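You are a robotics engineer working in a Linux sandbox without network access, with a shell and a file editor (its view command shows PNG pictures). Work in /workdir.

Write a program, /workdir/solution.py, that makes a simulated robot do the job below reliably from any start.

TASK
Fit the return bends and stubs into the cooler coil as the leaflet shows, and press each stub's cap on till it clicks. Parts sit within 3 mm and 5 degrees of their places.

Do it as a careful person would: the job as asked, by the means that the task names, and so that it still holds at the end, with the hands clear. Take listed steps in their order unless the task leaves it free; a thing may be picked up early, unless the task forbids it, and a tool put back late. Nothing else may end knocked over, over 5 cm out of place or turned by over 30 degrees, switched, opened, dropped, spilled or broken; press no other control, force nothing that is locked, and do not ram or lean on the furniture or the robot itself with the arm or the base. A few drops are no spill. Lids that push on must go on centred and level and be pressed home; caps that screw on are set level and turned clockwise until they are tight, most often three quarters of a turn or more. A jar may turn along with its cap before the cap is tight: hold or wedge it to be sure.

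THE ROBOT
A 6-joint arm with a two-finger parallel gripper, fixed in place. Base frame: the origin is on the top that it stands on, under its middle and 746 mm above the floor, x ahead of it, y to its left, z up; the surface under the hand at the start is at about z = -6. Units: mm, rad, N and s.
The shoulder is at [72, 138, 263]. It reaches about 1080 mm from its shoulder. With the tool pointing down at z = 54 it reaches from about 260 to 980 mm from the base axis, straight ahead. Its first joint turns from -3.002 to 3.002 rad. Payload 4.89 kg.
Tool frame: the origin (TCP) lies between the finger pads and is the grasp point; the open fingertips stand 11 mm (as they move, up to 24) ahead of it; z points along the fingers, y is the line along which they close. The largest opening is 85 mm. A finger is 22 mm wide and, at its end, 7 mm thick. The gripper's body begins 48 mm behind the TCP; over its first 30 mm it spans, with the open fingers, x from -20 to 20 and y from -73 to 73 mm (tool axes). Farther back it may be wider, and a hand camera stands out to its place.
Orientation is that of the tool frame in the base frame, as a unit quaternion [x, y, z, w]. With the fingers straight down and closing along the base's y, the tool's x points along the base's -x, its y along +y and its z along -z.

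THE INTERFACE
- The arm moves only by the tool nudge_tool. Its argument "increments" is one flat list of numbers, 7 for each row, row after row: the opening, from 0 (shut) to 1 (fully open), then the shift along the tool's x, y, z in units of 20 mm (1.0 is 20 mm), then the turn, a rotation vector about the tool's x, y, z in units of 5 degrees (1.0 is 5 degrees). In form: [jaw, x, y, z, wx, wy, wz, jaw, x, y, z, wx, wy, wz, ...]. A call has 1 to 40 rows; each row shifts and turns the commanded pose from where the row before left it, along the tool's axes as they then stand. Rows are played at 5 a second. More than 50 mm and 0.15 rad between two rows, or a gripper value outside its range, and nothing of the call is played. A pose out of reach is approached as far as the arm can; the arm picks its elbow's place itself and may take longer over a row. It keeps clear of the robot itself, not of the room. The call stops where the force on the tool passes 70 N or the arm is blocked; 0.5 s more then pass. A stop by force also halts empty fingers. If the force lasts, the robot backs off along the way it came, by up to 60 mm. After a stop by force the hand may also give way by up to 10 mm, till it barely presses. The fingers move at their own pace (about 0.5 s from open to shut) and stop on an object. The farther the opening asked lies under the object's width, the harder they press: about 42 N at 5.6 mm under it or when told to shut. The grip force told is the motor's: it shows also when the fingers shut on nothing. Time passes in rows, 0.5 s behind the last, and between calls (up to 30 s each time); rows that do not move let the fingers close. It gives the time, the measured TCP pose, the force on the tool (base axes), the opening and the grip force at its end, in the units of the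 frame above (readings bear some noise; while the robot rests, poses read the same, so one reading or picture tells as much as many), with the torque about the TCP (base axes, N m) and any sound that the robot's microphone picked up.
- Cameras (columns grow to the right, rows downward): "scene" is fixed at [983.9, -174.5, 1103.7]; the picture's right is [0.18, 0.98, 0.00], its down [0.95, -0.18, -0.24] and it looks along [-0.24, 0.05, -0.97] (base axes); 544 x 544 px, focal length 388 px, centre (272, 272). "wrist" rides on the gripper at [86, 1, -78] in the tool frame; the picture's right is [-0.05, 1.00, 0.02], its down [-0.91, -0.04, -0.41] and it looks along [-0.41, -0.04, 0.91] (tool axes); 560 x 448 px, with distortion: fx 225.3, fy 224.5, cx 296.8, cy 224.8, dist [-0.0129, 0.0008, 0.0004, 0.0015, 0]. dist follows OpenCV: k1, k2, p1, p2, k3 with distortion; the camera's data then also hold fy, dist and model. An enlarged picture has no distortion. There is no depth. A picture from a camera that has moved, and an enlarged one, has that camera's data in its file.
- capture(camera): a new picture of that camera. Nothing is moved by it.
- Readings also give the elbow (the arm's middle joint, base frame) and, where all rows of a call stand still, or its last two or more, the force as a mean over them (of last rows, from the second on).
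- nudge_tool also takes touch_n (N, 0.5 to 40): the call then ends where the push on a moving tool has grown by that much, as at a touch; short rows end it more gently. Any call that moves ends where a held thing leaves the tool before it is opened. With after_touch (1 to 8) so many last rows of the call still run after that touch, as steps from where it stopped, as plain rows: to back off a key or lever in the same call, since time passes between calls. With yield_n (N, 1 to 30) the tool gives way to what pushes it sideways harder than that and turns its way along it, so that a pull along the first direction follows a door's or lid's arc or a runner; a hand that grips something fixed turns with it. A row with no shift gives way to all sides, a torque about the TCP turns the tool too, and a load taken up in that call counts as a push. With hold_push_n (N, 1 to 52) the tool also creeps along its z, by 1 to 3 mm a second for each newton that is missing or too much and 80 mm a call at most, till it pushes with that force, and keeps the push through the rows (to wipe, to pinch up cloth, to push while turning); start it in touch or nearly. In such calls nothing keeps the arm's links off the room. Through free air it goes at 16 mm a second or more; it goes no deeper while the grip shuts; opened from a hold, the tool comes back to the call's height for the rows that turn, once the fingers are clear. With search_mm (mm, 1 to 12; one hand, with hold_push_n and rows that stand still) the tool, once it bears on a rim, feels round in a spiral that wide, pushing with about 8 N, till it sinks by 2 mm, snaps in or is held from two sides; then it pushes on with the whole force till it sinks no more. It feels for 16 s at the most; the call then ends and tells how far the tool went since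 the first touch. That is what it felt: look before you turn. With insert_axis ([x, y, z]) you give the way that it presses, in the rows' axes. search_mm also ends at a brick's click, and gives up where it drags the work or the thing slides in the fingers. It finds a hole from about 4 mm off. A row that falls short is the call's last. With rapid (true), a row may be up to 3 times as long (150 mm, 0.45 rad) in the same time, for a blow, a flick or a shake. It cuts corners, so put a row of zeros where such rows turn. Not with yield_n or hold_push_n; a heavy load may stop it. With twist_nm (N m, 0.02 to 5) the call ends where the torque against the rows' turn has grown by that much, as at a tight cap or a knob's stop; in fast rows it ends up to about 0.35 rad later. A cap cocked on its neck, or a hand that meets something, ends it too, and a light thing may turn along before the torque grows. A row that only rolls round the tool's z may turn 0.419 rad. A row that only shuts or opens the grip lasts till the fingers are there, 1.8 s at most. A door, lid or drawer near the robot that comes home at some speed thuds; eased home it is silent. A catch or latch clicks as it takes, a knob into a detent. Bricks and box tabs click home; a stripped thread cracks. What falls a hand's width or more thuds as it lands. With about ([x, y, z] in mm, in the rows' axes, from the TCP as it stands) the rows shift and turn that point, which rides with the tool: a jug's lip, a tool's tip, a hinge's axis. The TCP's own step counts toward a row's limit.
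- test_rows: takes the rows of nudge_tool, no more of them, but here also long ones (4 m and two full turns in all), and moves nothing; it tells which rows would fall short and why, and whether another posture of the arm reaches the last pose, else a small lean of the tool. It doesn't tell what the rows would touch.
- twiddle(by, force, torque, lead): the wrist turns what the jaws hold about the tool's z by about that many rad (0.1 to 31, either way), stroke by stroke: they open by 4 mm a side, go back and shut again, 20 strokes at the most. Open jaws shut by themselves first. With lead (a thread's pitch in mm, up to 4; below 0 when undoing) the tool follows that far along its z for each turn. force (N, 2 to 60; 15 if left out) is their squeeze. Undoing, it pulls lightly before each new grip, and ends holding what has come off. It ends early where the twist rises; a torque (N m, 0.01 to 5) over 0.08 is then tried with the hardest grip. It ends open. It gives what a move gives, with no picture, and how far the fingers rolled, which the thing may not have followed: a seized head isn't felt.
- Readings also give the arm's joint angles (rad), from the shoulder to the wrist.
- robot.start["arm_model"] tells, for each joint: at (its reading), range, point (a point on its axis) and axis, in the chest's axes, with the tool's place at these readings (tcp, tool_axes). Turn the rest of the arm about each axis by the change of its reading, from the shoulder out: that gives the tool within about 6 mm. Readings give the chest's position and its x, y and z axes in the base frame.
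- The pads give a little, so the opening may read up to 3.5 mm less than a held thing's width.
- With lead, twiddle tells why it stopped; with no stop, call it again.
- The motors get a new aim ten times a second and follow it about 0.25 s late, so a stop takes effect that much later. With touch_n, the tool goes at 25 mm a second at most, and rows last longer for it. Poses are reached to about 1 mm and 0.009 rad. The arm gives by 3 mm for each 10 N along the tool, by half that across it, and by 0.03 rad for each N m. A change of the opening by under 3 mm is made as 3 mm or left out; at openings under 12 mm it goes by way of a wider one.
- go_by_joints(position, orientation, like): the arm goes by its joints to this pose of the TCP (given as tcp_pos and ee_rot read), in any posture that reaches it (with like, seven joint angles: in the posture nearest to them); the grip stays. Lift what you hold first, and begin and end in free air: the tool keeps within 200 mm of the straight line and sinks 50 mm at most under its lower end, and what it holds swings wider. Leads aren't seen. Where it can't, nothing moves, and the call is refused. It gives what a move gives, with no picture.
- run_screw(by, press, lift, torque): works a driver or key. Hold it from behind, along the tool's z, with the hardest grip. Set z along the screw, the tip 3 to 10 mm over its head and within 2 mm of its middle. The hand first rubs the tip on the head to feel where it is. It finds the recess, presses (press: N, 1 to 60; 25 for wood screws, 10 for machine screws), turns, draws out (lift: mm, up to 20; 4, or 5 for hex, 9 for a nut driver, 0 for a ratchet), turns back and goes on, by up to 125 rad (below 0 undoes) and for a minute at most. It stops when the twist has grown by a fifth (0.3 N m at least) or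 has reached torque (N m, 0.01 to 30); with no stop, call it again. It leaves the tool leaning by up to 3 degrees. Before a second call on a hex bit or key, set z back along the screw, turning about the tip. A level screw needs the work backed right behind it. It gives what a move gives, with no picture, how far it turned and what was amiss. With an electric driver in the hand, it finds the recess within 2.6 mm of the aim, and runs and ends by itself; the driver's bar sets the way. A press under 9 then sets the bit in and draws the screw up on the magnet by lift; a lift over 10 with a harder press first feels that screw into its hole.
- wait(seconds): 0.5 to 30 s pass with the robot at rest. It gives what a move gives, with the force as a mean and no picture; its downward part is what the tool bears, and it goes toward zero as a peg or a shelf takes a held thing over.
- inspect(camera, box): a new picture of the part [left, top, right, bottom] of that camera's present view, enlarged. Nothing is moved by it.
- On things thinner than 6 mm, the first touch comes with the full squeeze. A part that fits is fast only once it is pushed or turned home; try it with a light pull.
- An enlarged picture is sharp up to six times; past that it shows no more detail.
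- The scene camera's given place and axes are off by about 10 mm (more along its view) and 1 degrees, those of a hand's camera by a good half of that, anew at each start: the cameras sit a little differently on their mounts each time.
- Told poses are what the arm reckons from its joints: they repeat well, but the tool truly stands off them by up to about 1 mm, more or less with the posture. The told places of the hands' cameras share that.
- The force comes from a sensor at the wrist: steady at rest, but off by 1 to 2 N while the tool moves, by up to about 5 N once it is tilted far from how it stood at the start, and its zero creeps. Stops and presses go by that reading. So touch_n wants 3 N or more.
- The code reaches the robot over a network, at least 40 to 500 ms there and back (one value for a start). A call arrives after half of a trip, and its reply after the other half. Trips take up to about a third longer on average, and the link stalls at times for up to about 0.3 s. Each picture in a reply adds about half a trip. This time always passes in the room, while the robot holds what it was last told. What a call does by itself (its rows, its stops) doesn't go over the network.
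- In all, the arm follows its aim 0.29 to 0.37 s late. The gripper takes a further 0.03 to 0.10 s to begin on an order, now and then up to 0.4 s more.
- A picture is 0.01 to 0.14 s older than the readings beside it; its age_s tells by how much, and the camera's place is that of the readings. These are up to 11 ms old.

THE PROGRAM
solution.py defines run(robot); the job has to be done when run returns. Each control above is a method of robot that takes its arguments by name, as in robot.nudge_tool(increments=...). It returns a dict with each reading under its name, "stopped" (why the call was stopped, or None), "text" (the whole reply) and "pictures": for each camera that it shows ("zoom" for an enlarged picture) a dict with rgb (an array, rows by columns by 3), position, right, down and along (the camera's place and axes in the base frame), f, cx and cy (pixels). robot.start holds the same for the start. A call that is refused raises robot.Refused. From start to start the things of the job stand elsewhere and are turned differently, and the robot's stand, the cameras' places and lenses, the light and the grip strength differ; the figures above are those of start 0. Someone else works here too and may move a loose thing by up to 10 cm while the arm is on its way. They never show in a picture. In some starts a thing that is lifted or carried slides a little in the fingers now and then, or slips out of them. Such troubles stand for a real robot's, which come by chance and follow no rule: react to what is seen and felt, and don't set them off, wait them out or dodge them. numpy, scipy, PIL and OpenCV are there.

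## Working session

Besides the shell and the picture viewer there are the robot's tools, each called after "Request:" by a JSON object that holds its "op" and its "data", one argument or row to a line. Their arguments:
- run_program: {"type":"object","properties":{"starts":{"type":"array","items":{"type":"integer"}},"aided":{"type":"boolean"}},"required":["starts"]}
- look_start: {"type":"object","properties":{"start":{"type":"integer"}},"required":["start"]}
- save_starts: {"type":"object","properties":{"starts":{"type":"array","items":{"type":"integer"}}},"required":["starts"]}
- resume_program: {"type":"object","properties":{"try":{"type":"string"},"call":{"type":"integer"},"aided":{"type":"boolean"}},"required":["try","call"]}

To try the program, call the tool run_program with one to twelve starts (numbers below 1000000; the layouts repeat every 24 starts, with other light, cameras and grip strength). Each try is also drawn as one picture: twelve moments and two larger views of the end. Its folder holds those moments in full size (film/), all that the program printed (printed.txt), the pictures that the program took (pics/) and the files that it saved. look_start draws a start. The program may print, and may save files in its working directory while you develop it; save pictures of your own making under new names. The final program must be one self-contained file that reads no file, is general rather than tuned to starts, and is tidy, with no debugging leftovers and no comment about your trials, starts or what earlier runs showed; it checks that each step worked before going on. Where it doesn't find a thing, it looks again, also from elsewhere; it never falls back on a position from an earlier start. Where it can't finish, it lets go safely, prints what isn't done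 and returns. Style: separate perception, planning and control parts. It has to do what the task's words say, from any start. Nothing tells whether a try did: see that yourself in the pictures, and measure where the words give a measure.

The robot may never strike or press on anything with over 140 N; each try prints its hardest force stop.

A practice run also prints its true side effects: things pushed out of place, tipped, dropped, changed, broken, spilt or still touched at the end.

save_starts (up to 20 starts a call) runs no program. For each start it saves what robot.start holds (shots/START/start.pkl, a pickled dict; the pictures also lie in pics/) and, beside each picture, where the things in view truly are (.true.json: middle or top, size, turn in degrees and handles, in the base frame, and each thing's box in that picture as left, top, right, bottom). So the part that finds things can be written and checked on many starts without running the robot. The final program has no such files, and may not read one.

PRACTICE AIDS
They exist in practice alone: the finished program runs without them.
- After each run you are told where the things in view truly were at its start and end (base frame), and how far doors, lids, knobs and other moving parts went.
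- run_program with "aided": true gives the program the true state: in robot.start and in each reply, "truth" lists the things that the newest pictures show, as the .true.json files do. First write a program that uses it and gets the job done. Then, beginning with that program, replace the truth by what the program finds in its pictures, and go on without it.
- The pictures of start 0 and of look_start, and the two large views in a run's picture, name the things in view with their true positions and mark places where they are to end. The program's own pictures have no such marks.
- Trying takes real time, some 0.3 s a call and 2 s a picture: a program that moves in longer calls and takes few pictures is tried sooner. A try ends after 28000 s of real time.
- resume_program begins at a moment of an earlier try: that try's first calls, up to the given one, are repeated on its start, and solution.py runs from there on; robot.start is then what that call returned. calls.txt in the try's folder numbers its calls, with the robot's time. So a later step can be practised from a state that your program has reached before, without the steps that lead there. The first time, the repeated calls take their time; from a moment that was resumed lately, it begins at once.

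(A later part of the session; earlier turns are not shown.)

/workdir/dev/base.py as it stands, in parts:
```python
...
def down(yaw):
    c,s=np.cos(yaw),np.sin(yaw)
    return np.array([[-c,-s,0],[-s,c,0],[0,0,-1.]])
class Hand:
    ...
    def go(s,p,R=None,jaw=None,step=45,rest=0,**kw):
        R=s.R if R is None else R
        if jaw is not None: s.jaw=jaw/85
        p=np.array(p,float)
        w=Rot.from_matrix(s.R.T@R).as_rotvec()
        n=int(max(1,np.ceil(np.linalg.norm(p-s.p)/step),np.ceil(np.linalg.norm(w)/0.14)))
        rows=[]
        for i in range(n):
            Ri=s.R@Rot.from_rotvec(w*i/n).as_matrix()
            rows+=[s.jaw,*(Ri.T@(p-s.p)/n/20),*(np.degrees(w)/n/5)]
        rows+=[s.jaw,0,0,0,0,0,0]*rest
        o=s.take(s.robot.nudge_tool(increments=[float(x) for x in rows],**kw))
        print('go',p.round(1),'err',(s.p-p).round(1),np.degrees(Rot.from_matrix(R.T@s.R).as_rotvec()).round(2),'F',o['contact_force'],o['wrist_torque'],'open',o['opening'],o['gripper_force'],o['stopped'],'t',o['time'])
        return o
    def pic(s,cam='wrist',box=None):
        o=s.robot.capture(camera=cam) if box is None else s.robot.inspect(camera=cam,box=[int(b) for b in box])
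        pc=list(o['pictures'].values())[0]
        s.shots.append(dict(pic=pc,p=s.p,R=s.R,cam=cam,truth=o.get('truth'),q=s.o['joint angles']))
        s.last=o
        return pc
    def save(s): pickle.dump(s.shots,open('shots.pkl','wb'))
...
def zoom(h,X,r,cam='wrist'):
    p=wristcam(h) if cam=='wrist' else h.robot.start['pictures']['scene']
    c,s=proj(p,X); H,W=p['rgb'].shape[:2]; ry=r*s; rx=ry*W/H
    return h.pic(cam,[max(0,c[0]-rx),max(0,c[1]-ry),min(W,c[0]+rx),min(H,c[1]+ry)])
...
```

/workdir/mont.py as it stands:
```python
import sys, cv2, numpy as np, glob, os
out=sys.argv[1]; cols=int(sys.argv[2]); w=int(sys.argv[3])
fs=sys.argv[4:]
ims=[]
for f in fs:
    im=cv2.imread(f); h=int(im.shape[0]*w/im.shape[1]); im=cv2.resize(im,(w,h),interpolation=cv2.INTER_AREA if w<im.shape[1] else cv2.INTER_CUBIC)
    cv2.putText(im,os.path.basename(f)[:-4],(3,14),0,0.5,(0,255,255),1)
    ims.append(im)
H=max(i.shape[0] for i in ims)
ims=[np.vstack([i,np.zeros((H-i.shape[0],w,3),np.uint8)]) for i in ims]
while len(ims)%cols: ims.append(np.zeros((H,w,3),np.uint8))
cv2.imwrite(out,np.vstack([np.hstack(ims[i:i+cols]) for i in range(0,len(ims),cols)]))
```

```bash
cd /workdir; cat $(ls -d runs/* | tail -1)/printed.txt
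```

```text
go [560. 100. 380.] err [ 0.6 -0.6  0.3] [-0.11 -0.   -0.  ] F [0.0, 0.7, 0.2] [-0.11, 0.0, -0.01] open 85.1 0.0 None t 1.9
go [ 700. -150.  300.] err [-1.3  1.4  0.6] [0.11 0.   0.  ] F [-0.2, -0.2, 0.0] [0.03, -0.03, 0.01] open 85.1 0.2 None t 5.0
go [ 700. -150.  200.] err [-0.6 -0.5  0.3] [0. 0. 0.] F [0.0, -0.1, 0.5] [0.02, 0.01, 0.02] open 85.1 0.1 None t 6.7
raw [0, 0, 0, 0, 0, 0] 1 -> [-0.6 -0.8 -0.2] [0. 0. 0.] [ 700.  -151.3  200.5] 8.6
raw [0, 0, 0, 0, 0, 0] 1 -> [ 0.   0.  -0.1] [0. 0. 0.] [ 700.  -151.3  200.6] 9.7
raw [0, 0, 0, 0, 0, 0] 1 -> [0. 0. 0.] [0. 0. 0.] [ 700.  -151.3  200.6] 10.9
time: 12.7
tcp_pos: [700.0, -151.3, 200.6]
ee_rot: [-0.001, 1.0, 0.0, 0.0]
contact_force: [0.0, -0.2, 0.5]
mean force: [0.16, -0.1, 0.24]
wrist_torque: [0.03, 0.0, 0.01]
opening: 85.1
gripper_force: 0.0
joint angles: [-0.438, 0.499, 0.0, 1.59, 2.089, 1.571, -0.438]
elbow: [246.9, -80.0, 636.1]
chest position: [0.1, 0.1, 263.1]
chest axes: [[1.0, 0.0, 0.0], [0.0, 1.0, 0.0], [0.0, 0.0, 1.0]]
raw [0.2, 0, 0, 0, 0, 0] 1 -> [0. 0. 0.] [0. 0. 0.] [ 700.  -151.3  200.6] 13.7
raw [0.2, 0, 0, 0, 0, 0] 1 -> [0. 0. 0.] [0. 0. 0.] [ 700.  -151.3  200.6] 14.8
raw [0.2, 0, 0, 0, 0, 0] 1 -> [0. 0. 0.] [0. 0. 0.] [ 700.  -151.3  200.6] 15.9
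raw [-0.2, 0, 0, 0, 0, 0] 1 -> [0. 0. 0.] [0. 0. 0.] [ 700.  -151.3  200.6] 17.0
raw [-0.2, 0, 0, 0, 0, 0] 1 -> [0. 0. 0.] [0. 0. 0.] [ 700.  -151.3  200.6] 18.1
raw [-0.2, 0, 0, 0, 0, 0] 1 -> [0. 0. 0.] [0. 0. 0.] [ 700.  -151.3  200.6] 19.2
raw [0.5, 0, 0, 0, 0, 0] 1 -> [0. 0. 0.] [0. 0. 0.] [ 700.  -151.3  200.6] 20.2
raw [0.5, 0, 0, 0, 0, 0] 1 -> [ 0.7 -0.7  0.1] [0. 0. 0.] [ 699.3 -152.   200.5] 21.3
raw [-0.5, 0, 0, 0, 0, 0] 1 -> [0. 0. 0.] [0. 0. 0.] [ 699.3 -152.   200.5] 22.4
raw [-0.5, 0, 0, 0, 0, 0] 1 -> [-0.9  0.9  0.3] [0. 0. 0.] [ 700.2 -151.1  200.2] 23.5
raw [1, 0, 0, 0, 0, 0] 1 -> [ 0.8 -0.8  0. ] [0. 0. 0.] [ 699.4 -151.9  200.2] 24.5
raw [1, 0, 0, 0, 0, 0] 1 -> [ 0.8  0.9 -0.1] [0. 0. 0.] [ 698.6 -151.   200.3] 25.6
raw [-1, 0, 0, 0, 0, 0] 1 -> [-0.9 -0.9  0.1] [0. 0. 0.] [ 699.5 -151.9  200.2] 26.7
raw [-1, 0, 0, 0, 0, 0] 1 -> [-0.6  0.8 -0.2] [0. 0. 0.] [ 700.1 -151.1  200.4] 27.8
raw [3, 0, 0, 0, 0, 0] 1 -> [ 2.5  -0.59  0.3 ] [0. 0. 0.] [ 697.6 -151.7  200.1] 28.9
raw [-3, 0, 0, 0, 0, 0] 1 -> [-2.7  -0.11  0.2 ] [0. 0. 0.] [ 700.3 -151.8  199.9] 30.0
raw [10, 0, 0, 0, 0, 0] 1 -> [9.8  0.42 0.1 ] [ 0.   -0.11  0.  ] [ 690.5 -151.4  199.8] 31.1
raw [-10, 0, 0, 0, 0, 0] 1 -> [-9.4  -0.02  0.22] [-0.    0.11 -0.  ] [ 699.9 -151.4  199.6] 32.2
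raw [30, 0, 0, 0, 0, 0] 1 -> [30.   -0.24 -0.4 ] [ 0.   -0.23  0.  ] [ 669.9 -151.7  200. ] 33.5
raw [-30, 0, 0, 0, 0, 0] 1 -> [-30.6    0.64   0.72] [-0.    0.34 -0.  ] [ 700.5 -151.   199.4] 34.6
raw [0, 0.3, 0, 0, 0, 0] 1 -> [ 0.3 -0.1 -0.3] [ 0.   -0.11 -0.  ] [ 700.2 -151.1  199.7] 35.7
raw [0, 0.3, 0, 0, 0, 0] 1 -> [0.  0.  0.1] [0. 0. 0.] [ 700.2 -151.1  199.6] 36.8
raw [0, 0.3, 0, 0, 0, 0] 1 -> [ 0.   0.  -0.1] [0. 0. 0.] [ 700.2 -151.1  199.7] 38.0
raw [0, -0.3, 0, 0, 0, 0] 1 -> [0.  0.  0.1] [0. 0. 0.] [ 700.2 -151.1  199.6] 39.0
raw [0, -0.3, 0, 0, 0, 0] 1 -> [ 0.   0.  -0.1] [0. 0. 0.] [ 700.2 -151.1  199.7] 40.1
raw [0, 1, 0, 0, 0, 0] 1 -> [0. 0. 0.] [0. 0. 0.] [ 700.2 -151.1  199.7] 41.2
raw [0, -1, 0, 0, 0, 0] 1 -> [0. 0. 0.] [0. 0. 0.] [ 700.2 -151.1  199.7] 42.2
raw [0, 10, 0, 0, 0, 0] 1 -> [-0.32  9.5   0.1 ] [0. 0. 0.] [ 700.5 -141.6  199.6] 43.3
raw [0, -10, 0, 0, 0, 0] 1 -> [ 0.32 -9.3   0.1 ] [-0.11 -0.   -0.  ] [ 700.2 -150.9  199.5] 44.4
raw [0, 0, 0.3, 0, 0, 0] 1 -> [ 0.  -0.1 -0.1] [0.11 0.   0.  ] [ 700.2 -151.   199.6] 45.5
raw [0, 0, 0.3, 0, 0, 0] 1 -> [-0.   0.1  0. ] [0. 0. 0.] [ 700.2 -150.9  199.6] 46.5
raw [0, 0, -0.3, 0, 0, 0] 1 -> [ 0.  -0.1  0. ] [0. 0. 0.] [ 700.2 -151.   199.6] 47.6
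raw [0, 0, -0.3, 0, 0, 0] 1 -> [-0.   0.1  0. ] [0. 0. 0.] [ 700.2 -150.9  199.6] 48.8
raw [0, 0, 1, 0, 0, 0] 1 -> [-0.   0.2  1.3] [0. 0. 0.] [ 700.2 -150.7  198.3] 49.9
raw [0, 0, -1, 0, 0, 0] 1 -> [ 0.1 -0.3 -1.1] [0. 0. 0.] [ 700.1 -151.   199.4] 51.0
raw [0, 0, 10, 0, 0, 0] 1 -> [-0.2 -0.   9.5] [0. 0. 0.] [ 700.3 -151.   189.9] 52.0
raw [0, 0, -10, 0, 0, 0] 1 -> [  0.4   0.1 -10. ] [0. 0. 0.] [ 699.9 -150.9  199.9] 53.1
raw [0, 0, 30, 0, 0, 0] 1 -> [-0.5 -0.1 30.1] [0. 0. 0.] [ 700.4 -151.   169.8] 54.2
raw [0, 0, -30, 0, 0, 0] 1 -> [  0.5   0.  -29.9] [ 0.   -0.11  0.  ] [ 699.9 -151.   199.7] 55.3
raw [0, 0, 2, 0, 0, 0] 10 -> [-0.76 -0.2  20.  ] [-0.    0.11 -0.  ] [ 700.7 -151.2  179.7] 58.2
raw [0, 0, -2, 0, 0, 0] 10 -> [  0.2   0.2 -20.3] [0. 0. 0.] [ 700.5 -151.   200. ] 61.0
raw [0, 0, 2, 0, 0, 0] 10 -> [-0.1 -0.2 20.3] [0. 0. 0.] [ 700.6 -151.2  179.7] 64.0
raw [0, 0, -2, 0, 0, 0] 10 -> [  0.4   0.1 -20.6] [0. 0. 0.] [ 700.2 -151.1  200.3] 66.8
raw [0, 0, 0, 0, 0, 0.2] 1 -> [0.1 0.  0.2] [0. 0. 0.] [ 700.1 -151.1  200.1] 68.0
raw [0, 0, 0, 0, 0, 0.2] 1 -> [0. 0. 0.] [0.   0.   0.46] [ 700.1 -151.1  200.1] 69.0
raw [0, 0, 0, 0, 0, -0.2] 1 -> [0. 0. 0.] [0. 0. 0.] [ 700.1 -151.1  200.1] 70.2
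raw [0, 0, 0, 0, 0, -0.2] 1 -> [0.  0.1 0.1] [ 0.    0.   -0.46] [ 700.1 -151.   200. ] 71.2
raw [0, 0, 0, 0, 0, 1] 1 -> [0. 0. 0.] [0.   0.   1.03] [ 700.1 -151.   200. ] 72.3
raw [0, 0, 0, 0, 0, -1] 1 -> [0.  0.  0.1] [ 0.    0.   -1.03] [ 700.1 -151.   199.9] 73.6
raw [0, 0, 0, 0, 0, 5] 1 -> [0. 0. 0.] [0.   0.   4.93] [ 700.1 -151.   199.9] 74.7
raw [0, 0, 0, 0, 0, -5] 1 -> [0.  0.  0.1] [ 0.    0.   -4.81] [ 700.1 -151.   199.8] 75.8
raw [0, 0, 0, 0, 0.2, 0] 1 -> [0. 0. 0.] [0. 0. 0.] [ 700.1 -151.   199.8] 77.0
raw [0, 0, 0, 0, 0.2, 0] 1 -> [0. 0. 0.] [0. 0. 0.] [ 700.1 -151.   199.8] 78.1
raw [0, 0, 0, 0, -0.2, 0] 1 -> [0. 0. 0.] [0. 0. 0.] [ 700.1 -151.   199.8] 79.2
raw [0, 0, 0, 0, -0.2, 0] 1 -> [ 0.   0.  -0.1] [0. 0. 0.] [ 700.1 -151.   199.9] 80.3
raw [0, 0, 0, 0, 1, 0] 1 -> [-0.2 -0.1 -0.1] [0.   0.92 0.  ] [ 700.3 -151.1  200. ] 81.4
raw [0, 0, 0, 0, -1, 0] 1 -> [0.2 0.2 0.2] [ 0.   -0.69  0.  ] [ 700.1 -150.9  199.8] 82.5
raw [0, 0, 0, 0, 5, 0] 1 -> [ 0.  -1.1 -0.3] [0.11 4.81 0.  ] [ 700.1 -152.   200.1] 83.5
raw [0, 0, 0, 0, -5, 0] 1 -> [ 0.   1.1 -0. ] [-0.34 -5.04 -0.01] [ 700.1 -150.9  200.1] 84.6
{'stopped': None, 'text': 'would fall short: row 1 (row 1: joint 3 at its end (1 is at the shoulder); short by 137.0 mm and 0.0 rad; no clear posture reaches the last pose from here)', 'would fall short': 'row 1 (row 1: joint 3 at its end (1 is at the shoulder); short by 137.0 mm and 0.0 rad; no clear posture reaches the last pose from here)', 'truth': [{'name': 'long return bend', 'centre': [887.0, 249.0, 21.0], 'size': [83.0, 15.0, 53.0], 'yaw': 179.0, 'tilt': 0, 'foot_top_z': [-5.0, 47.0]}, {'name': 'short return bend', 'centre': [689.0, -402.0, 21.0], 'size': [63.0, 15.0, 53.0], 'yaw': -105.0, 'tilt': 0, 'foot_top_z': [-5.0, 48.0]}, {'name': 'short return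 bend', 'centre': [312.0, -381.0, 21.0], 'size': [63.0, 15.0, 53.0], 'yaw': -35.0, 'tilt': 0, 'foot_top_z': [-5.0, 48.0]}, {'name': 'short return bend', 'centre': [567.0, -236.0, 24.0], 'size': [63.0, 15.0, 53.0], 'yaw': -1.0, 'tilt': 6, 'foot_top_z': [-5.0, 54.0]}, {'name': 'long return bend', 'centre': [702.0, 63.0, 21.0], 'size': [83.0, 15.0, 53.0], 'yaw': -54.0, 'tilt': 0, 'foot_top_z': [-5.0, 47.0]}, {'name': 'short return bend', 'centre': [465.0, -516.0, 21.0], 'size': [63.0, 15.0, 53.0], 'yaw': -31.0, 'tilt': 0, 'foot_top_z': [-5.0, 48.0]}, {'name': 'short return bend', 'centre': [521.0, -569.0, 21.0], 'size': [63.0, 15.0, 53.0], 'yaw': -92.0, 'tilt': 0, 'foot_top_z': [-5.0, 48.0]}, {'name': 'short return bend', 'centre': [477.0, -189.0, 21.0], 'size': [63.0, 15.0, 53.0], 'yaw': 26.0, 'tilt': 0, 'foot_top_z': [-5.0, 48.0]}, {'name': 'long return bend', 'centre': [1067.0, -6.0, 21.0], 'size': [83.0, 15.0, 53.0], 'yaw': -128.0, 'tilt': 0, 'foot_top_z': [-5.0, 47.0]}, {'name': 'short copper stub', 'centre': [683.0, 11.0, 24.0], 'size': [15.0, 15.0, 57.0], 'yaw': 165.0, 'tilt': 0, 'foot_top_z': [-5.0, 52.0]}, {'name': 'long copper stub', 'centre': [982.0, 96.0, 43.0], 'size': [15.0, 15.0, 86.0], 'yaw': 82.0, 'tilt': 0, 'foot_top_z': [0.0, 86.0]}, {'name': 'red stub cap', 'centre': [528.0, -127.0, 3.0], 'size': [21.0, 21.0, 15.0], 'yaw': -135.0, 'tilt': 0, 'foot_top_z': [-5.0, 10.0]}, {'name': 'blue stub cap', 'centre': [776.0, 118.0, 3.0], 'size': [21.0, 21.0, 15.0], 'yaw': -170.0, 'tilt': 0, 'foot_top_z': [-5.0, 10.0]}, {'name': 'bend rack', 'centre': [545.0, -369.0, 4.0], 'size': [206.0, 202.0, 18.0], 'yaw': 46.0, 'tilt': 0, 'foot_top_z': [-5.0, 13.0]}, {'name': 'coil leaflet', 'centre': [488.0, 105.0, 138.0], 'size': [454.0, 208.0, 287.0], 'yaw': 50.0, 'tilt': 0, 'foot_top_z':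 [-5.0, 282.0]}, {'name': 'bend rack', 'centre': [943.0, 41.0, 4.0], 'size': [206.0, 202.0, 18.0], 'yaw': 55.0, 'tilt': 0, 'foot_top_z': [-5.0, 13.0]}], 'pictures': {}}
{'stopped': None, 'text': 'every row is in reach', 'every row is in reach': '', 'truth': [{'name': 'long return bend', 'centre': [887.0, 249.0, 21.0], 'size': [83.0, 15.0, 53.0], 'yaw': 179.0, 'tilt': 0, 'foot_top_z': [-5.0, 47.0]}, {'name': 'short return bend', 'centre': [689.0, -402.0, 21.0], 'size': [63.0, 15.0, 53.0], 'yaw': -105.0, 'tilt': 0, 'foot_top_z': [-5.0, 48.0]}, {'name': 'short return bend', 'centre': [312.0, -381.0, 21.0], 'size': [63.0, 15.0, 53.0], 'yaw': -35.0, 'tilt': 0, 'foot_top_z': [-5.0, 48.0]}, {'name': 'short return bend', 'centre': [567.0, -236.0, 24.0], 'size': [63.0, 15.0, 53.0], 'yaw': -1.0, 'tilt': 6, 'foot_top_z': [-5.0, 54.0]}, {'name': 'long return bend', 'centre': [702.0, 63.0, 21.0], 'size': [83.0, 15.0, 53.0], 'yaw': -54.0, 'tilt': 0, 'foot_top_z': [-5.0, 47.0]}, {'name': 'short return bend', 'centre': [465.0, -516.0, 21.0], 'size': [63.0, 15.0, 53.0], 'yaw': -31.0, 'tilt': 0, 'foot_top_z': [-5.0, 48.0]}, {'name': 'short return bend', 'centre': [521.0, -569.0, 21.0], 'size': [63.0, 15.0, 53.0], 'yaw': -92.0, 'tilt': 0, 'foot_top_z': [-5.0, 48.0]}, {'name': 'short return bend', 'centre': [477.0, -189.0, 21.0], 'size': [63.0, 15.0, 53.0], 'yaw': 26.0, 'tilt': 0, 'foot_top_z': [-5.0, 48.0]}, {'name': 'long return bend', 'centre': [1067.0, -6.0, 21.0], 'size': [83.0, 15.0, 53.0], 'yaw': -128.0, 'tilt': 0, 'foot_top_z': [-5.0, 47.0]}, {'name': 'short copper stub', 'centre': [683.0, 11.0, 24.0], 'size': [15.0, 15.0, 57.0], 'yaw': 165.0, 'tilt': 0, 'foot_top_z': [-5.0, 52.0]}, {'name': 'long copper stub', 'centre': [982.0, 96.0, 43.0], 'size': [15.0, 15.0, 86.0], 'yaw': 82.0,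 'tilt': 0, 'foot_top_z': [0.0, 86.0]}, {'name': 'red stub cap', 'centre': [528.0, -127.0, 3.0], 'size': [21.0, 21.0, 15.0], 'yaw': -135.0, 'tilt': 0, 'foot_top_z': [-5.0, 10.0]}, {'name': 'blue stub cap', 'centre': [776.0, 118.0, 3.0], 'size': [21.0, 21.0, 15.0], 'yaw': -170.0, 'tilt': 0, 'foot_top_z': [-5.0, 10.0]}, {'name': 'bend rack', 'centre': [545.0, -369.0, 4.0], 'size': [206.0, 202.0, 18.0], 'yaw': 46.0, 'tilt': 0, 'foot_top_z': [-5.0, 13.0]}, {'name': 'coil leaflet', 'centre': [488.0, 105.0, 138.0], 'size': [454.0, 208.0, 287.0], 'yaw': 50.0, 'tilt': 0, 'foot_top_z': [-5.0, 282.0]}, {'name': 'bend rack', 'centre': [943.0, 41.0, 4.0], 'size': [206.0, 202.0, 18.0], 'yaw': 55.0, 'tilt': 0, 'foot_top_z': [-5.0, 13.0]}], 'pictures': {}}
{'stopped': None, 'text': 'would fall short: row 1 (row 1: joint 6 at its end (1 is at the shoulder); short by 1.0 mm and 0.873 rad; another posture of the arm reaches the last pose)', 'would fall short': 'row 1 (row 1: joint 6 at its end (1 is at the shoulder); short by 1.0 mm and 0.873 rad; another posture of the arm reaches the last pose)', 'truth': [{'name': 'long return bend', 'centre': [887.0, 249.0, 21.0], 'size': [83.0, 15.0, 53.0], 'yaw': 179.0, 'tilt': 0, 'foot_top_z': [-5.0, 47.0]}, {'name': 'short return bend', 'centre': [689.0, -402.0, 21.0], 'size': [63.0, 15.0, 53.0], 'yaw': -105.0, 'tilt': 0, 'foot_top_z': [-5.0, 48.0]}, {'name': 'short return bend', 'centre': [312.0, -381.0, 21.0], 'size': [63.0, 15.0, 53.0], 'yaw': -35.0, 'tilt': 0, 'foot_top_z': [-5.0, 48.0]}, {'name': 'short return bend', 'centre': [567.0, -236.0, 24.0], 'size': [63.0, 15.0, 53.0], 'yaw': -1.0, 'tilt': 6, 'foot_top_z': [-5.0, 54.0]}, {'name': 'long return bend', 'centre': [702.0, 63.0, 21.0], 'size': [83.0, 15.0, 53.0], 'yaw': -54.0, 'tilt': 0, 'foot_top_z':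 [-5.0, 47.0]}, {'name': 'short return bend', 'centre': [465.0, -516.0, 21.0], 'size': [63.0, 15.0, 53.0], 'yaw': -31.0, 'tilt': 0, 'foot_top_z': [-5.0, 48.0]}, {'name': 'short return bend', 'centre': [521.0, -569.0, 21.0], 'size': [63.0, 15.0, 53.0], 'yaw': -92.0, 'tilt': 0, 'foot_top_z': [-5.0, 48.0]}, {'name': 'short return bend', 'centre': [477.0, -189.0, 21.0], 'size': [63.0, 15.0, 53.0], 'yaw': 26.0, 'tilt': 0, 'foot_top_z': [-5.0, 48.0]}, {'name': 'long return bend', 'centre': [1067.0, -6.0, 21.0], 'size': [83.0, 15.0, 53.0], 'yaw': -128.0, 'tilt': 0, 'foot_top_z': [-5.0, 47.0]}, {'name': 'short copper stub', 'centre': [683.0, 11.0, 24.0], 'size': [15.0, 15.0, 57.0], 'yaw': 165.0, 'tilt': 0, 'foot_top_z': [-5.0, 52.0]}, {'name': 'long copper stub', 'centre': [982.0, 96.0, 43.0], 'size': [15.0, 15.0, 86.0], 'yaw': 82.0, 'tilt': 0, 'foot_top_z': [0.0, 86.0]}, {'name': 'red stub cap', 'centre': [528.0, -127.0, 3.0], 'size': [21.0, 21.0, 15.0], 'yaw': -135.0, 'tilt': 0, 'foot_top_z': [-5.0, 10.0]}, {'name': 'blue stub cap', 'centre': [776.0, 118.0, 3.0], 'size': [21.0, 21.0, 15.0], 'yaw': -170.0, 'tilt': 0, 'foot_top_z': [-5.0, 10.0]}, {'name': 'bend rack', 'centre': [545.0, -369.0, 4.0], 'size': [206.0, 202.0, 18.0], 'yaw': 46.0, 'tilt': 0, 'foot_top_z': [-5.0, 13.0]}, {'name': 'coil leaflet', 'centre': [488.0, 105.0, 138.0], 'size': [454.0, 208.0, 287.0], 'yaw': 50.0, 'tilt': 0, 'foot_top_z': [-5.0, 282.0]}, {'name': 'bend rack', 'centre': [943.0, 41.0, 4.0], 'size': [206.0, 202.0, 18.0], 'yaw': 55.0, 'tilt': 0, 'foot_top_z': [-5.0, 13.0]}], 'pictures': {}}
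```

```bash
cd /workdir; cat >> dev/base.py <<'E'
def fine(h,p,R,n=4,tol=0.4):
    for i in range(n):
        if np.linalg.norm(h.p-p)<tol: break
        h.go(p,R)
CC=np.array([729.27,-151.16]); YAW=0.803; P=48.; ZR=85.65
def sock(i,j):
    c,s=np.cos(YAW),np.sin(YAW); x,y=(i-2)*P,(j-1.5)*P
    return np.array([CC[0]+c*x-s*y,CC[1]+s*x+c*y,ZR])
Z=np.array([0,0,1.])
def extra(h):
    print('   ',[l for l in h.o['text'].split('\n') if l.split(':')[0] not in ('time','tcp_pos','ee_rot','contact_force','wrist_torque','opening','gripper_force','joint angles','elbow','chest position','chest axes',"joints allow a turn about the tool's z of")])
E
sed -i "s/        print('go',p.round(1)/        if kw or jaw is not None: print('go',p.round(1)/" dev/base.py
cat dev/base.py > solution.py; cat >> solution.py <<'E'
def run(robot):
    h=Hand(robot)
    h.go([560,100,380]); h.go([477,-189,350])
    R=down(np.radians(26)); G=np.array([477,-189,48.])
    h.go(G+60*Z,R,jaw=45); h.go(G,R); fine(h,G,R); print(h.p)
    zoom(h,G-25*Z,55)
    h.go(G,R,jaw=0,rest=3); zoom(h,G-25*Z,55); h.go(G+150*Z,R); zoom(h,h.p-25*Z,55); h.pic()
    T=(sock(1,0)+sock(2,0))/2+53*Z; R=down(YAW)
    h.go(T+50*Z,R)
    for off in ([0,0],[0,1.5],[0,-1.5],[0,2.5],[0,-2.5],[1.5,0],[-1.5,0],[2.5,0],[-2.5,0],[0,0]):
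        Q=T+R@[*off,0]
        h.go(Q+4*Z,R,step=10); fine(h,Q+4*Z,R); print('OFF',off,(R.T@(h.p-T)).round(1))
        h.go(h.p-30*Z,R,step=2,touch_n=8); print('   depth',(R.T@(h.p-T)).round(1)); extra(h)
        if off==[0,0]: zoom(h,h.p-25*Z,55); zoom(h,T-20*Z,90,'scene')
    h.go(h.p,R,jaw=28,rest=2); h.go(h.p+80*Z,R); zoom(h,T-40*Z,55)
    # stub
    R=down(YAW-1.57); G=np.array([683,11,50.])
    h.go(G+150*Z,R,jaw=40); h.go(G,R,step=20); fine(h,G,R); print(h.p); h.go(G,R,jaw=0,rest=3); h.go(G+150*Z,R); zoom(h,h.p-25*Z,55)
    T=sock(0,0)+55*Z; h.go(T+60*Z,R); h.go(T+4*Z,R); fine(h,T+4*Z,R); print(h.p-T)
    h.go(h.p-40*Z,R,step=2,touch_n=8); print('   depth',(R.T@(h.p-T)).round(1)); extra(h)
    h.go(h.p,R,rest=8,hold_push_n=25); print('   depth',(R.T@(h.p-T)).round(1)); extra(h)
    h.go(h.p,R,jaw=28,rest=2); h.go(h.p+80*Z,R); zoom(h,T-40*Z,55)
    # cap
    R=down(YAW); G=np.array([528,-127,21.])
    h.go(G+180*Z,R,jaw=45); h.go(G,R,step=20); fine(h,G,R); print(h.p); h.go(G,R,jaw=17,rest=3); h.go(G+180*Z,R); zoom(h,h.p-18*Z,25)
    T=sock(0,0)+(57.5-19+26)*Z; h.go(T+50*Z,R); h.go(T+5*Z,R); fine(h,T+5*Z,R); print(h.p-T); zoom(h,h.p-25*Z,30)
    h.go(h.p-30*Z,R,step=1.5,touch_n=5); print('   depth',(R.T@(h.p-T)).round(1)); extra(h)
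    for f in (10,20,30,45):
        h.go(h.p,R,rest=6,hold_push_n=f); print('   depth',f,(R.T@(h.p-T)).round(1)); extra(h)
    zoom(h,h.p-25*Z,30)
    h.go(h.p,R,jaw=40,rest=2); h.go(h.p+60*Z,R); zoom(h,T-40*Z,35)
    h.go([650,-200,350],down(0)); h.pic('scene'); h.pic()
    h.save()
E
```

```text
(no output)
```

Request:
{"op": "run_program", "data": {
  "starts": [13],
  "aided": true
}}

```text
start 13: the program ran to its end; ended at 167 s after 115 calls; force stops 0; side effects: none; picture: runs/007_start13/film.png
truly, at the start (base frame, mm): long return bend middle [887.0, 249.0, 21.0], turned 179.0 degrees; short return bend middle [689.0, -402.0, 21.0], turned -105.0 degrees; short return bend middle [312.0, -381.0, 21.0], turned -35.0 degrees; short return bend middle [567.0, -236.0, 24.0], turned -1.0 degrees; long return bend middle [702.0, 63.0, 21.0], turned -54.0 degrees; short return bend middle [465.0, -516.0, 21.0], turned -31.0 degrees; short return bend middle [521.0, -569.0, 21.0], turned -92.0 degrees; short return bend middle [477.0, -189.0, 21.0], turned 26.0 degrees; long return bend middle [1067.0, -6.0, 21.0], turned -128.0 degrees; short copper stub middle [683.0, 11.0, 24.0], turned 165.0 degrees; long copper stub middle [982.0, 96.0, 43.0], turned 82.0 degrees; red stub cap middle [528.0, -127.0, 3.0], turned -135.0 degrees; blue stub cap middle [776.0, 118.0, 3.0], turned -170.0 degrees; coil leaflet middle [488.0, 105.0, 138.0], turned 50.0 degrees; die set leaflet middle [163.0, 415.0, 138.0], turned -135.0 degrees
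truly, at the end (base frame, mm): long return bend middle [887.0, 249.0, 21.0], turned 179.0 degrees; short return bend middle [689.0, -402.0, 21.0], turned -105.0 degrees; short return bend middle [312.0, -381.0, 21.0], turned -35.0 degrees; short return bend middle [567.0, -236.0, 24.0], turned -1.0 degrees; long return bend middle [702.0, 63.0, 21.0], turned -54.0 degrees; short return bend middle [465.0, -516.0, 21.0], turned -31.0 degrees; short return bend middle [521.0, -569.0, 21.0], turned -92.0 degrees; short return bend middle [764.0, -219.0, 101.0], turned 46.0 degrees; long return bend middle [1067.0, -6.0, 21.0], turned -128.0 degrees; short copper stub middle [714.0, -270.0, 103.0], turned 165.0 degrees; long copper stub middle [982.0, 96.0, 43.0], turned 82.0 degrees; red stub cap middle [714.0, -270.0, 128.0], turned -134.0 degrees; blue stub cap middle [776.0, 118.0, 3.0], turned -170.0 degrees; bend rack middle [545.0, -369.0, 4.0], turned 46.0 degrees; coil leaflet middle [488.0, 105.0, 138.0], turned 50.0 degrees
] [-0.11  0.04  0.1 ] F [0.1, 0.1, 1.2] [0.0, 0.01, 0.03] open 15.2 38.2 stopped in row 12: the force on the tool changed by as much as was asked; the commanded pose now lies on the row's line, as far along as the tool got t 119.0
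   depth [ 0.4  0.4 11.8]
    ["stopped in row 12: the force on the tool changed by as much as was asked; the commanded pose now lies on the row's line, as far along as the tool got"]
go [ 714.4 -269.7  128.9] err [ 0.7 -0.6 -1.6] [-0.04 -0.11  0.1 ] F [-6.2, 3.9, 24.3] [0.02, 0.14, 0.02] open 15.2 38.2 None t 121.7
   depth [-0.6  0.4 13.4]
    ['mean force: [-6.3, 4.05, 23.02]']
go [ 715.1 -270.3  127.3] err [ -0.3   0.3 -11.2] [ 0.4   0.08 -0.41] F [0.4, 0.3, 0.1] [-0.07, 0.03, 0.02] open 27.7 0.2 None t 123.8
go [ 528. -127.  201.] err [-0.1  0.7 -0.3] [-0.02 -0.26  0.21] F [-0.1, 0.0, 0.6] [0.02, -0.03, -0.01] open 44.9 0.1 None t 128.8
[ 528.5 -126.5   21. ]
go [ 528. -127.   21.] err [-0.3 -0.2  0.5] [-0.28  0.38 -0.15] F [-0.1, 0.0, 0.1] [-0.02, -0.03, 0.0] open 20.5 17.7 None t 137.5
[0.30705033 0.03423472 4.95      ]
go [ 714.7 -270.2  125.1] err [ 0.4  0.4 22.8] [-0.11 -0.04  0.36] F [-0.2, 0.2, 1.0] [-0.02, -0.03, 0.0] open 20.5 17.6 stopped in row 8: the force on the tool changed by as much as was asked; the commanded pose now lies on the row's line, as far along as the tool got t 150.2
   depth [-0.8 -0.2  2.2]
    ["stopped in row 8: the force on the tool changed by as much as was asked; the commanded pose now lies on the row's line, as far along as the tool got"]
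go [ 715.1 -269.8  147.9] err [ 0.1 -0.4 -0.4] [-0.02 -0.26 -0.4 ] F [-0.9, 2.0, 8.8] [0.03, -0.03, 0.01] open 20.5 17.5 None t 152.5
   depth 10 [-0.6 -0.6  2.7]
    ['mean force: [-0.86, 1.35, 9.67]']
go [ 715.2 -270.2  147.5] err [-0.1  0.3 -6.2] [0.12 0.3  0.11] F [-2.5, 1.8, 16.0] [0.16, 0.06, 0.03] open 20.5 17.6 None t 154.8
   depth 20 [-0.7 -0.3  8.8]
    ['mean force: [-1.92, 2.11, 16.1]', 'heard: snap']
go [ 715.1 -269.9  141.3] err [  0.4  -0.4 -19.9] [ 0.18 -0.42  0.11] F [-2.5, 2.3, 17.2] [0.08, -0.07, 0.01] open 20.1 17.0 None t 157.0
   depth 30 [-0.7 -0.8 28.8]
    ['mean force: [-2.09, 2.12, 16.56]']
go [ 715.5 -270.3  121.4] err [ -0.2  -0.4 -12.1] [-0.41  0.08  0.  ] F [-10.0, 5.0, 45.1] [0.37, 0.5, 0.02] open 18.8 16.9 None t 159.3
   depth 45 [-0.3 -1.  40.9]
    ['mean force: [-7.69, 4.13, 36.04]']
go [ 715.3 -270.7  109.3] err [ -0.5   0.5 -20.3] [ 0.    0.   -0.04] F [0.3, -0.7, 3.6] [0.08, -0.05, 0.04] open 40.3 0.0 None t 162.6
```

```bash
cd /workdir; D=$(ls -d runs/* | tail -1); cut -c1-330 $D/printed.txt; F=($D/pics/*.png); python3 mont.py v/a.png 4 480 ${F[@]:2:16}
```

```text
go [ 477. -189.  108.] err [-0.2  0.2  0.3] [ 0.2   0.16 -0.24] F [0.0, 0.1, 0.6] [-0.01, -0.02, 0.03] open 45.2 0.1 None t 7.2
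[ 476.9 -188.8   47.9]
go [ 477. -189.   48.] err [-0.5 -1.   0.2] [ 0.09  0.14 -0.24] F [0.2, 0.3, 0.8] [-0.04, -0.01, 0.01] open 14.5 37.8 None t 11.7
OFF [0, 0] [ 0.3  0.1 -4.2]
go [ 764.1 -218.6  112.8] err [ 0.4  0.1 14.5] [ 0.03 -0.36 -0.15] F [-0.4, -0.6, 0.9] [0.05, -0.05, 0.01] open 14.5 37.9 stopped in row 11: the force on the tool changed by as much as was asked; the commanded pose now lies on the row's line, as far along as the tool got t 22.1
   depth [-0.  -0.1 11.4]
    ["stopped in row 11: the force on the tool changed by as much as was asked; the commanded pose now lies on the row's line, as far along as the tool got"]
OFF [0, 1.5] [-0.8  1.4 -3.9]
go [ 764.  -216.9  112.6] err [ 0.4 -1.2 14.6] [ 0.13 -0.32 -0.15] F [2.7, -1.6, 0.8] [-0.07, -0.11, -0.03] open 14.5 37.8 stopped in row 11: the force on the tool changed by as much as was asked; the commanded pose now lies on the row's line, as far along as the tool got t 31.7
   depth [-0.2  0.2 11.5]
    ["stopped in row 11: the force on the tool changed by as much as was asked; the commanded pose now lies on the row's line, as far along as the tool got"]
OFF [0, -1.5] [ 0.6 -1.5 -3.7]
go [ 765.1 -219.9  112.3] err [-0.6  1.3 15. ] [-0.11 -0.04  0.11] F [-1.8, 1.5, 2.5] [0.13, 0.03, -0.04] open 14.5 38.2 stopped in row 11: the force on the tool changed by as much as was asked; the commanded pose now lies on the row's line, as far along as the tool got t 40.3
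   depth [ 0.1 -0.2 11.4]
    ["stopped in row 11: the force on the tool changed by as much as was asked; the commanded pose now lies on the row's line, as far along as the tool got"]
OFF [0, 2.5] [-0.2  2.3 -4.2]
go [ 762.9 -216.7  112.9] err [-0.4 -0.6 25.7] [ 0.04 -0.11 -0.4 ] F [-0.4, 0.2, 1.1] [-0.01, -0.04, 0.01] open 14.5 37.7 stopped in row 6: the force on the tool changed by as much as was asked; the commanded pose now lies on the row's line, as far along as the tool got t 45.8
   depth [0.5 2.2 0.1]
    ["stopped in row 6: the force on the tool changed by as much as was asked; the commanded pose now lies on the row's line, as far along as the tool got"]
OFF [0, -2.5] [-0.4 -2.4 -4.2]
go [ 766.4 -219.8  112.9] err [ 0.5 -0.8 25.8] [ 0.41 -0.08 -0.4 ] F [-0.1, -0.4, 0.8] [0.06, 0.0, 0.0] open 14.5 37.6 stopped in row 6: the force on the tool changed by as much as was asked; the commanded pose now lies on the row's line, as far along as the tool got t 53.3
   depth [-0.2 -3.3 -0. ]
    ["stopped in row 6: the force on the tool changed by as much as was asked; the commanded pose now lies on the row's line, as far along as the tool got"]
OFF [1.5, 0] [ 1.5 -0.2 -3.9]
go [ 763.5 -219.7  112.6] err [ 0.9  1.2 14.7] [-0.02 -0.26  0.21] F [2.6, 1.6, 1.4] [0.03, -0.05, 0.01] open 14.5 38.3 stopped in row 11: the force on the tool changed by as much as was asked; the commanded pose now lies on the row's line, as far along as the tool got t 61.6
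   depth [ 0.  -0.  11.4]
    ["stopped in row 11: the force on the tool changed by as much as was asked; the commanded pose now lies on the row's line, as far along as the tool got"]
OFF [-1.5, 0] [-2.5  0.3 -4.4]
go [ 765.9 -216.4  113.1] err [-0.7 -1.5 14.1] [0. 0. 0.] F [-2.2, -2.2, 2.3] [-0.04, 0.04, 0.0] open 14.5 38.5 stopped in row 11: the force on the tool changed by as much as was asked; the commanded pose now lies on the row's line, as far along as the tool got t 70.1
   depth [-0.9 -0.2 11.5]
    ["stopped in row 11: the force on the tool changed by as much as was asked; the commanded pose now lies on the row's line, as far along as the tool got"]
OFF [2.5, 0] [ 2.7  0.6 -3.9]
go [ 762.1 -220.   112.6] err [ 0.3 -0.2 26.3] [-0.07  0.47  0.47] F [-0.3, -0.3, 0.6] [0.01, -0.07, 0.0] open 14.5 38.0 stopped in row 5: the force on the tool changed by as much as was asked; the commanded pose now lies on the row's line, as far along as the tool got t 77.8
   depth [ 2.7  0.2 -0.2]
    ["stopped in row 5: the force on the tool changed by as much as was asked; the commanded pose now lies on the row's line, as far along as the tool got"]
OFF [-2.5, 0] [-2.6 -0.2 -4.2]
go [ 766.3 -216.7  112.9] err [-1.1 -1.  14.4] [-0.13  0.32 -0.15] F [-2.1, -1.6, 1.7] [-0.03, 0.07, 0.02] open 14.5 38.3 stopped in row 10: the force on the tool changed by as much as was asked; the commanded pose now lies on the row's line, as far along as the tool got t 84.0
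   depth [-1.1 -0.1 11.4]
    ["stopped in row 10: the force on the tool changed by as much as was asked; the commanded pose now lies on the row's line, as far along as the tool got"]
OFF [0, 0] [-0.2 -0.3 -3.8]
go [ 764.7 -218.5  112.4] err [ 0.  -0.2 14.8] [-0.12 -0.3  -0.15] F [-0.2, -0.2, 0.9] [0.02, -0.06, 0.01] open 14.5 38.2 stopped in row 11: the force on the tool changed by as much as was asked; the commanded pose now lies on the row's line, as far along as the tool got t 89.5
   depth [-0.  -0.4 11.5]
    ["stopped in row 11: the force on the tool changed by as much as was asked; the commanded pose now lies on the row's line, as far along as the tool got"]
go [ 764.7 -218.7  127.2] err [ 0.  -0.1 -0.1] [-0.03  0.36  0.36] F [0.2, 0.0, 0.8] [-0.01, 0.02, 0.02] open 28.4 0.1 None t 91.8
go [683.  11. 200.] err [ 0.2 -0.3 -0.3] [ 0.17 -0.19 -0.15] F [-0.1, -0.6, -0.1] [0.09, -0.03, 0.03] open 40.3 0.1 None t 96.8
[682.8  11.2  49.5]
go [683.  11.  50.] err [-0.4  0.4  0.3] [-0.26 -0.02  0.1 ] F [0.0, -0.3, 0.2] [0.04, -0.01, 0.02] open 15.2 37.5 None t 105.5
[0.60705033 0.33423472 4.35      ]
go [ 715.  -269.9  105. ] err [-0.6  0.2 23.9] [-0.11  0.04  0.1 ] F [0.1, 0.1, 1.2] [0.0, 0.01, 0.03] open 15.2 38.2 stopped in row 12: the force on the tool changed by as much as was asked; the commanded pose now lies on the row's line, as far along as the tool got t 119.0
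   depth [ 0.4  0.4 11.8]
    ["stopped in row 12: the force on the tool changed by as much as was asked; the commanded pose now lies on the row's line, as far along as the tool got"]
go [ 714.4 -269.7  128.9] err [ 0.7 -0.6 -1.6] [-0.04 -0.11  0.1 ] F [-6.2, 3.9, 24.3] [0.02, 0.14, 0.02] open 15.2 38.2 None t 121.7
   depth [-0.6  0.4 13.4]
    ['mean force: [-6.3, 4.05, 23.02]']
go [ 715.1 -270.3  127.3] err [ -0.3   0.3 -11.2] [ 0.4   0.08 -0.41] F [0.4, 0.3, 0.1] [-0.07, 0.03, 0.02] open 27.7 0.2 None t 123.8
go [ 528. -127.  201.] err [-0.1  0.7 -0.3] [-0.02 -0.26  0.21] F [-0.1, 0.0, 0.6] [0.02, -0.03, -0.01] open 44.9 0.1 None t 128.8
[ 528.5 -126.5   21. ]
go [ 528. -127.   21.] err [-0.3 -0.2  0.5] [-0.28  0.38 -0.15] F [-0.1, 0.0, 0.1] [-0.02, -0.03, 0.0] open 20.5 17.7 None t 137.5
[0.30705033 0.03423472 4.95      ]
go [ 714.7 -270.2  125.1] err [ 0.4  0.4 22.8] [-0.11 -0.04  0.36] F [-0.2, 0.2, 1.0] [-0.02, -0.03, 0.0] open 20.5 17.6 stopped in row 8: the force on the tool changed by as much as was asked; the commanded pose now lies on the row's line, as far along as the tool got t 150.2
   depth [-0.8 -0.2  2.2]
    ["stopped in row 8: the force on the tool changed by as much as was asked; the commanded pose now lies on the row's line, as far along as the tool got"]
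go [ 715.1 -269.8  147.9] err [ 0.1 -0.4 -0.4] [-0.02 -0.26 -0.4 ] F [-0.9, 2.0, 8.8] [0.03, -0.03, 0.01] open 20.5 17.5 None t 152.5
   depth 10 [-0.6 -0.6  2.7]
    ['mean force: [-0.86, 1.35, 9.67]']
go [ 715.2 -270.2  147.5] err [-0.1  0.3 -6.2] [0.12 0.3  0.11] F [-2.5, 1.8, 16.0] [0.16, 0.06, 0.03] open 20.5 17.6 None t 154.8
   depth 20 [-0.7 -0.3  8.8]
    ['mean force: [-1.92, 2.11, 16.1]', 'heard: snap']
go [ 715.1 -269.9  141.3] err [  0.4  -0.4 -19.9] [ 0.18 -0.42  0.11] F [-2.5, 2.3, 17.2] [0.08, -0.07, 0.01] open 20.1 17.0 None t 157.0
   depth 30 [-0.7 -0.8 28.8]
    ['mean force: [-2.09, 2.12, 16.56]']
go [ 715.5 -270.3  121.4] err [ -0.2  -0.4 -12.1] [-0.41  0.08  0.  ] F [-10.0, 5.0, 45.1] [0.37, 0.5, 0.02] open 18.8 16.9 None t 159.3
   depth 45 [-0.3 -1.  40.9]
    ['mean force: [-7.69, 4.13, 36.04]']
go [ 715.3 -270.7  109.3] err [ -0.5   0.5 -20.3] [ 0.    0.   -0.04] F [0.3, -0.7, 3.6] [0.08, -0.05, 0.04] open 40.3 0.0 None t 162.6
```

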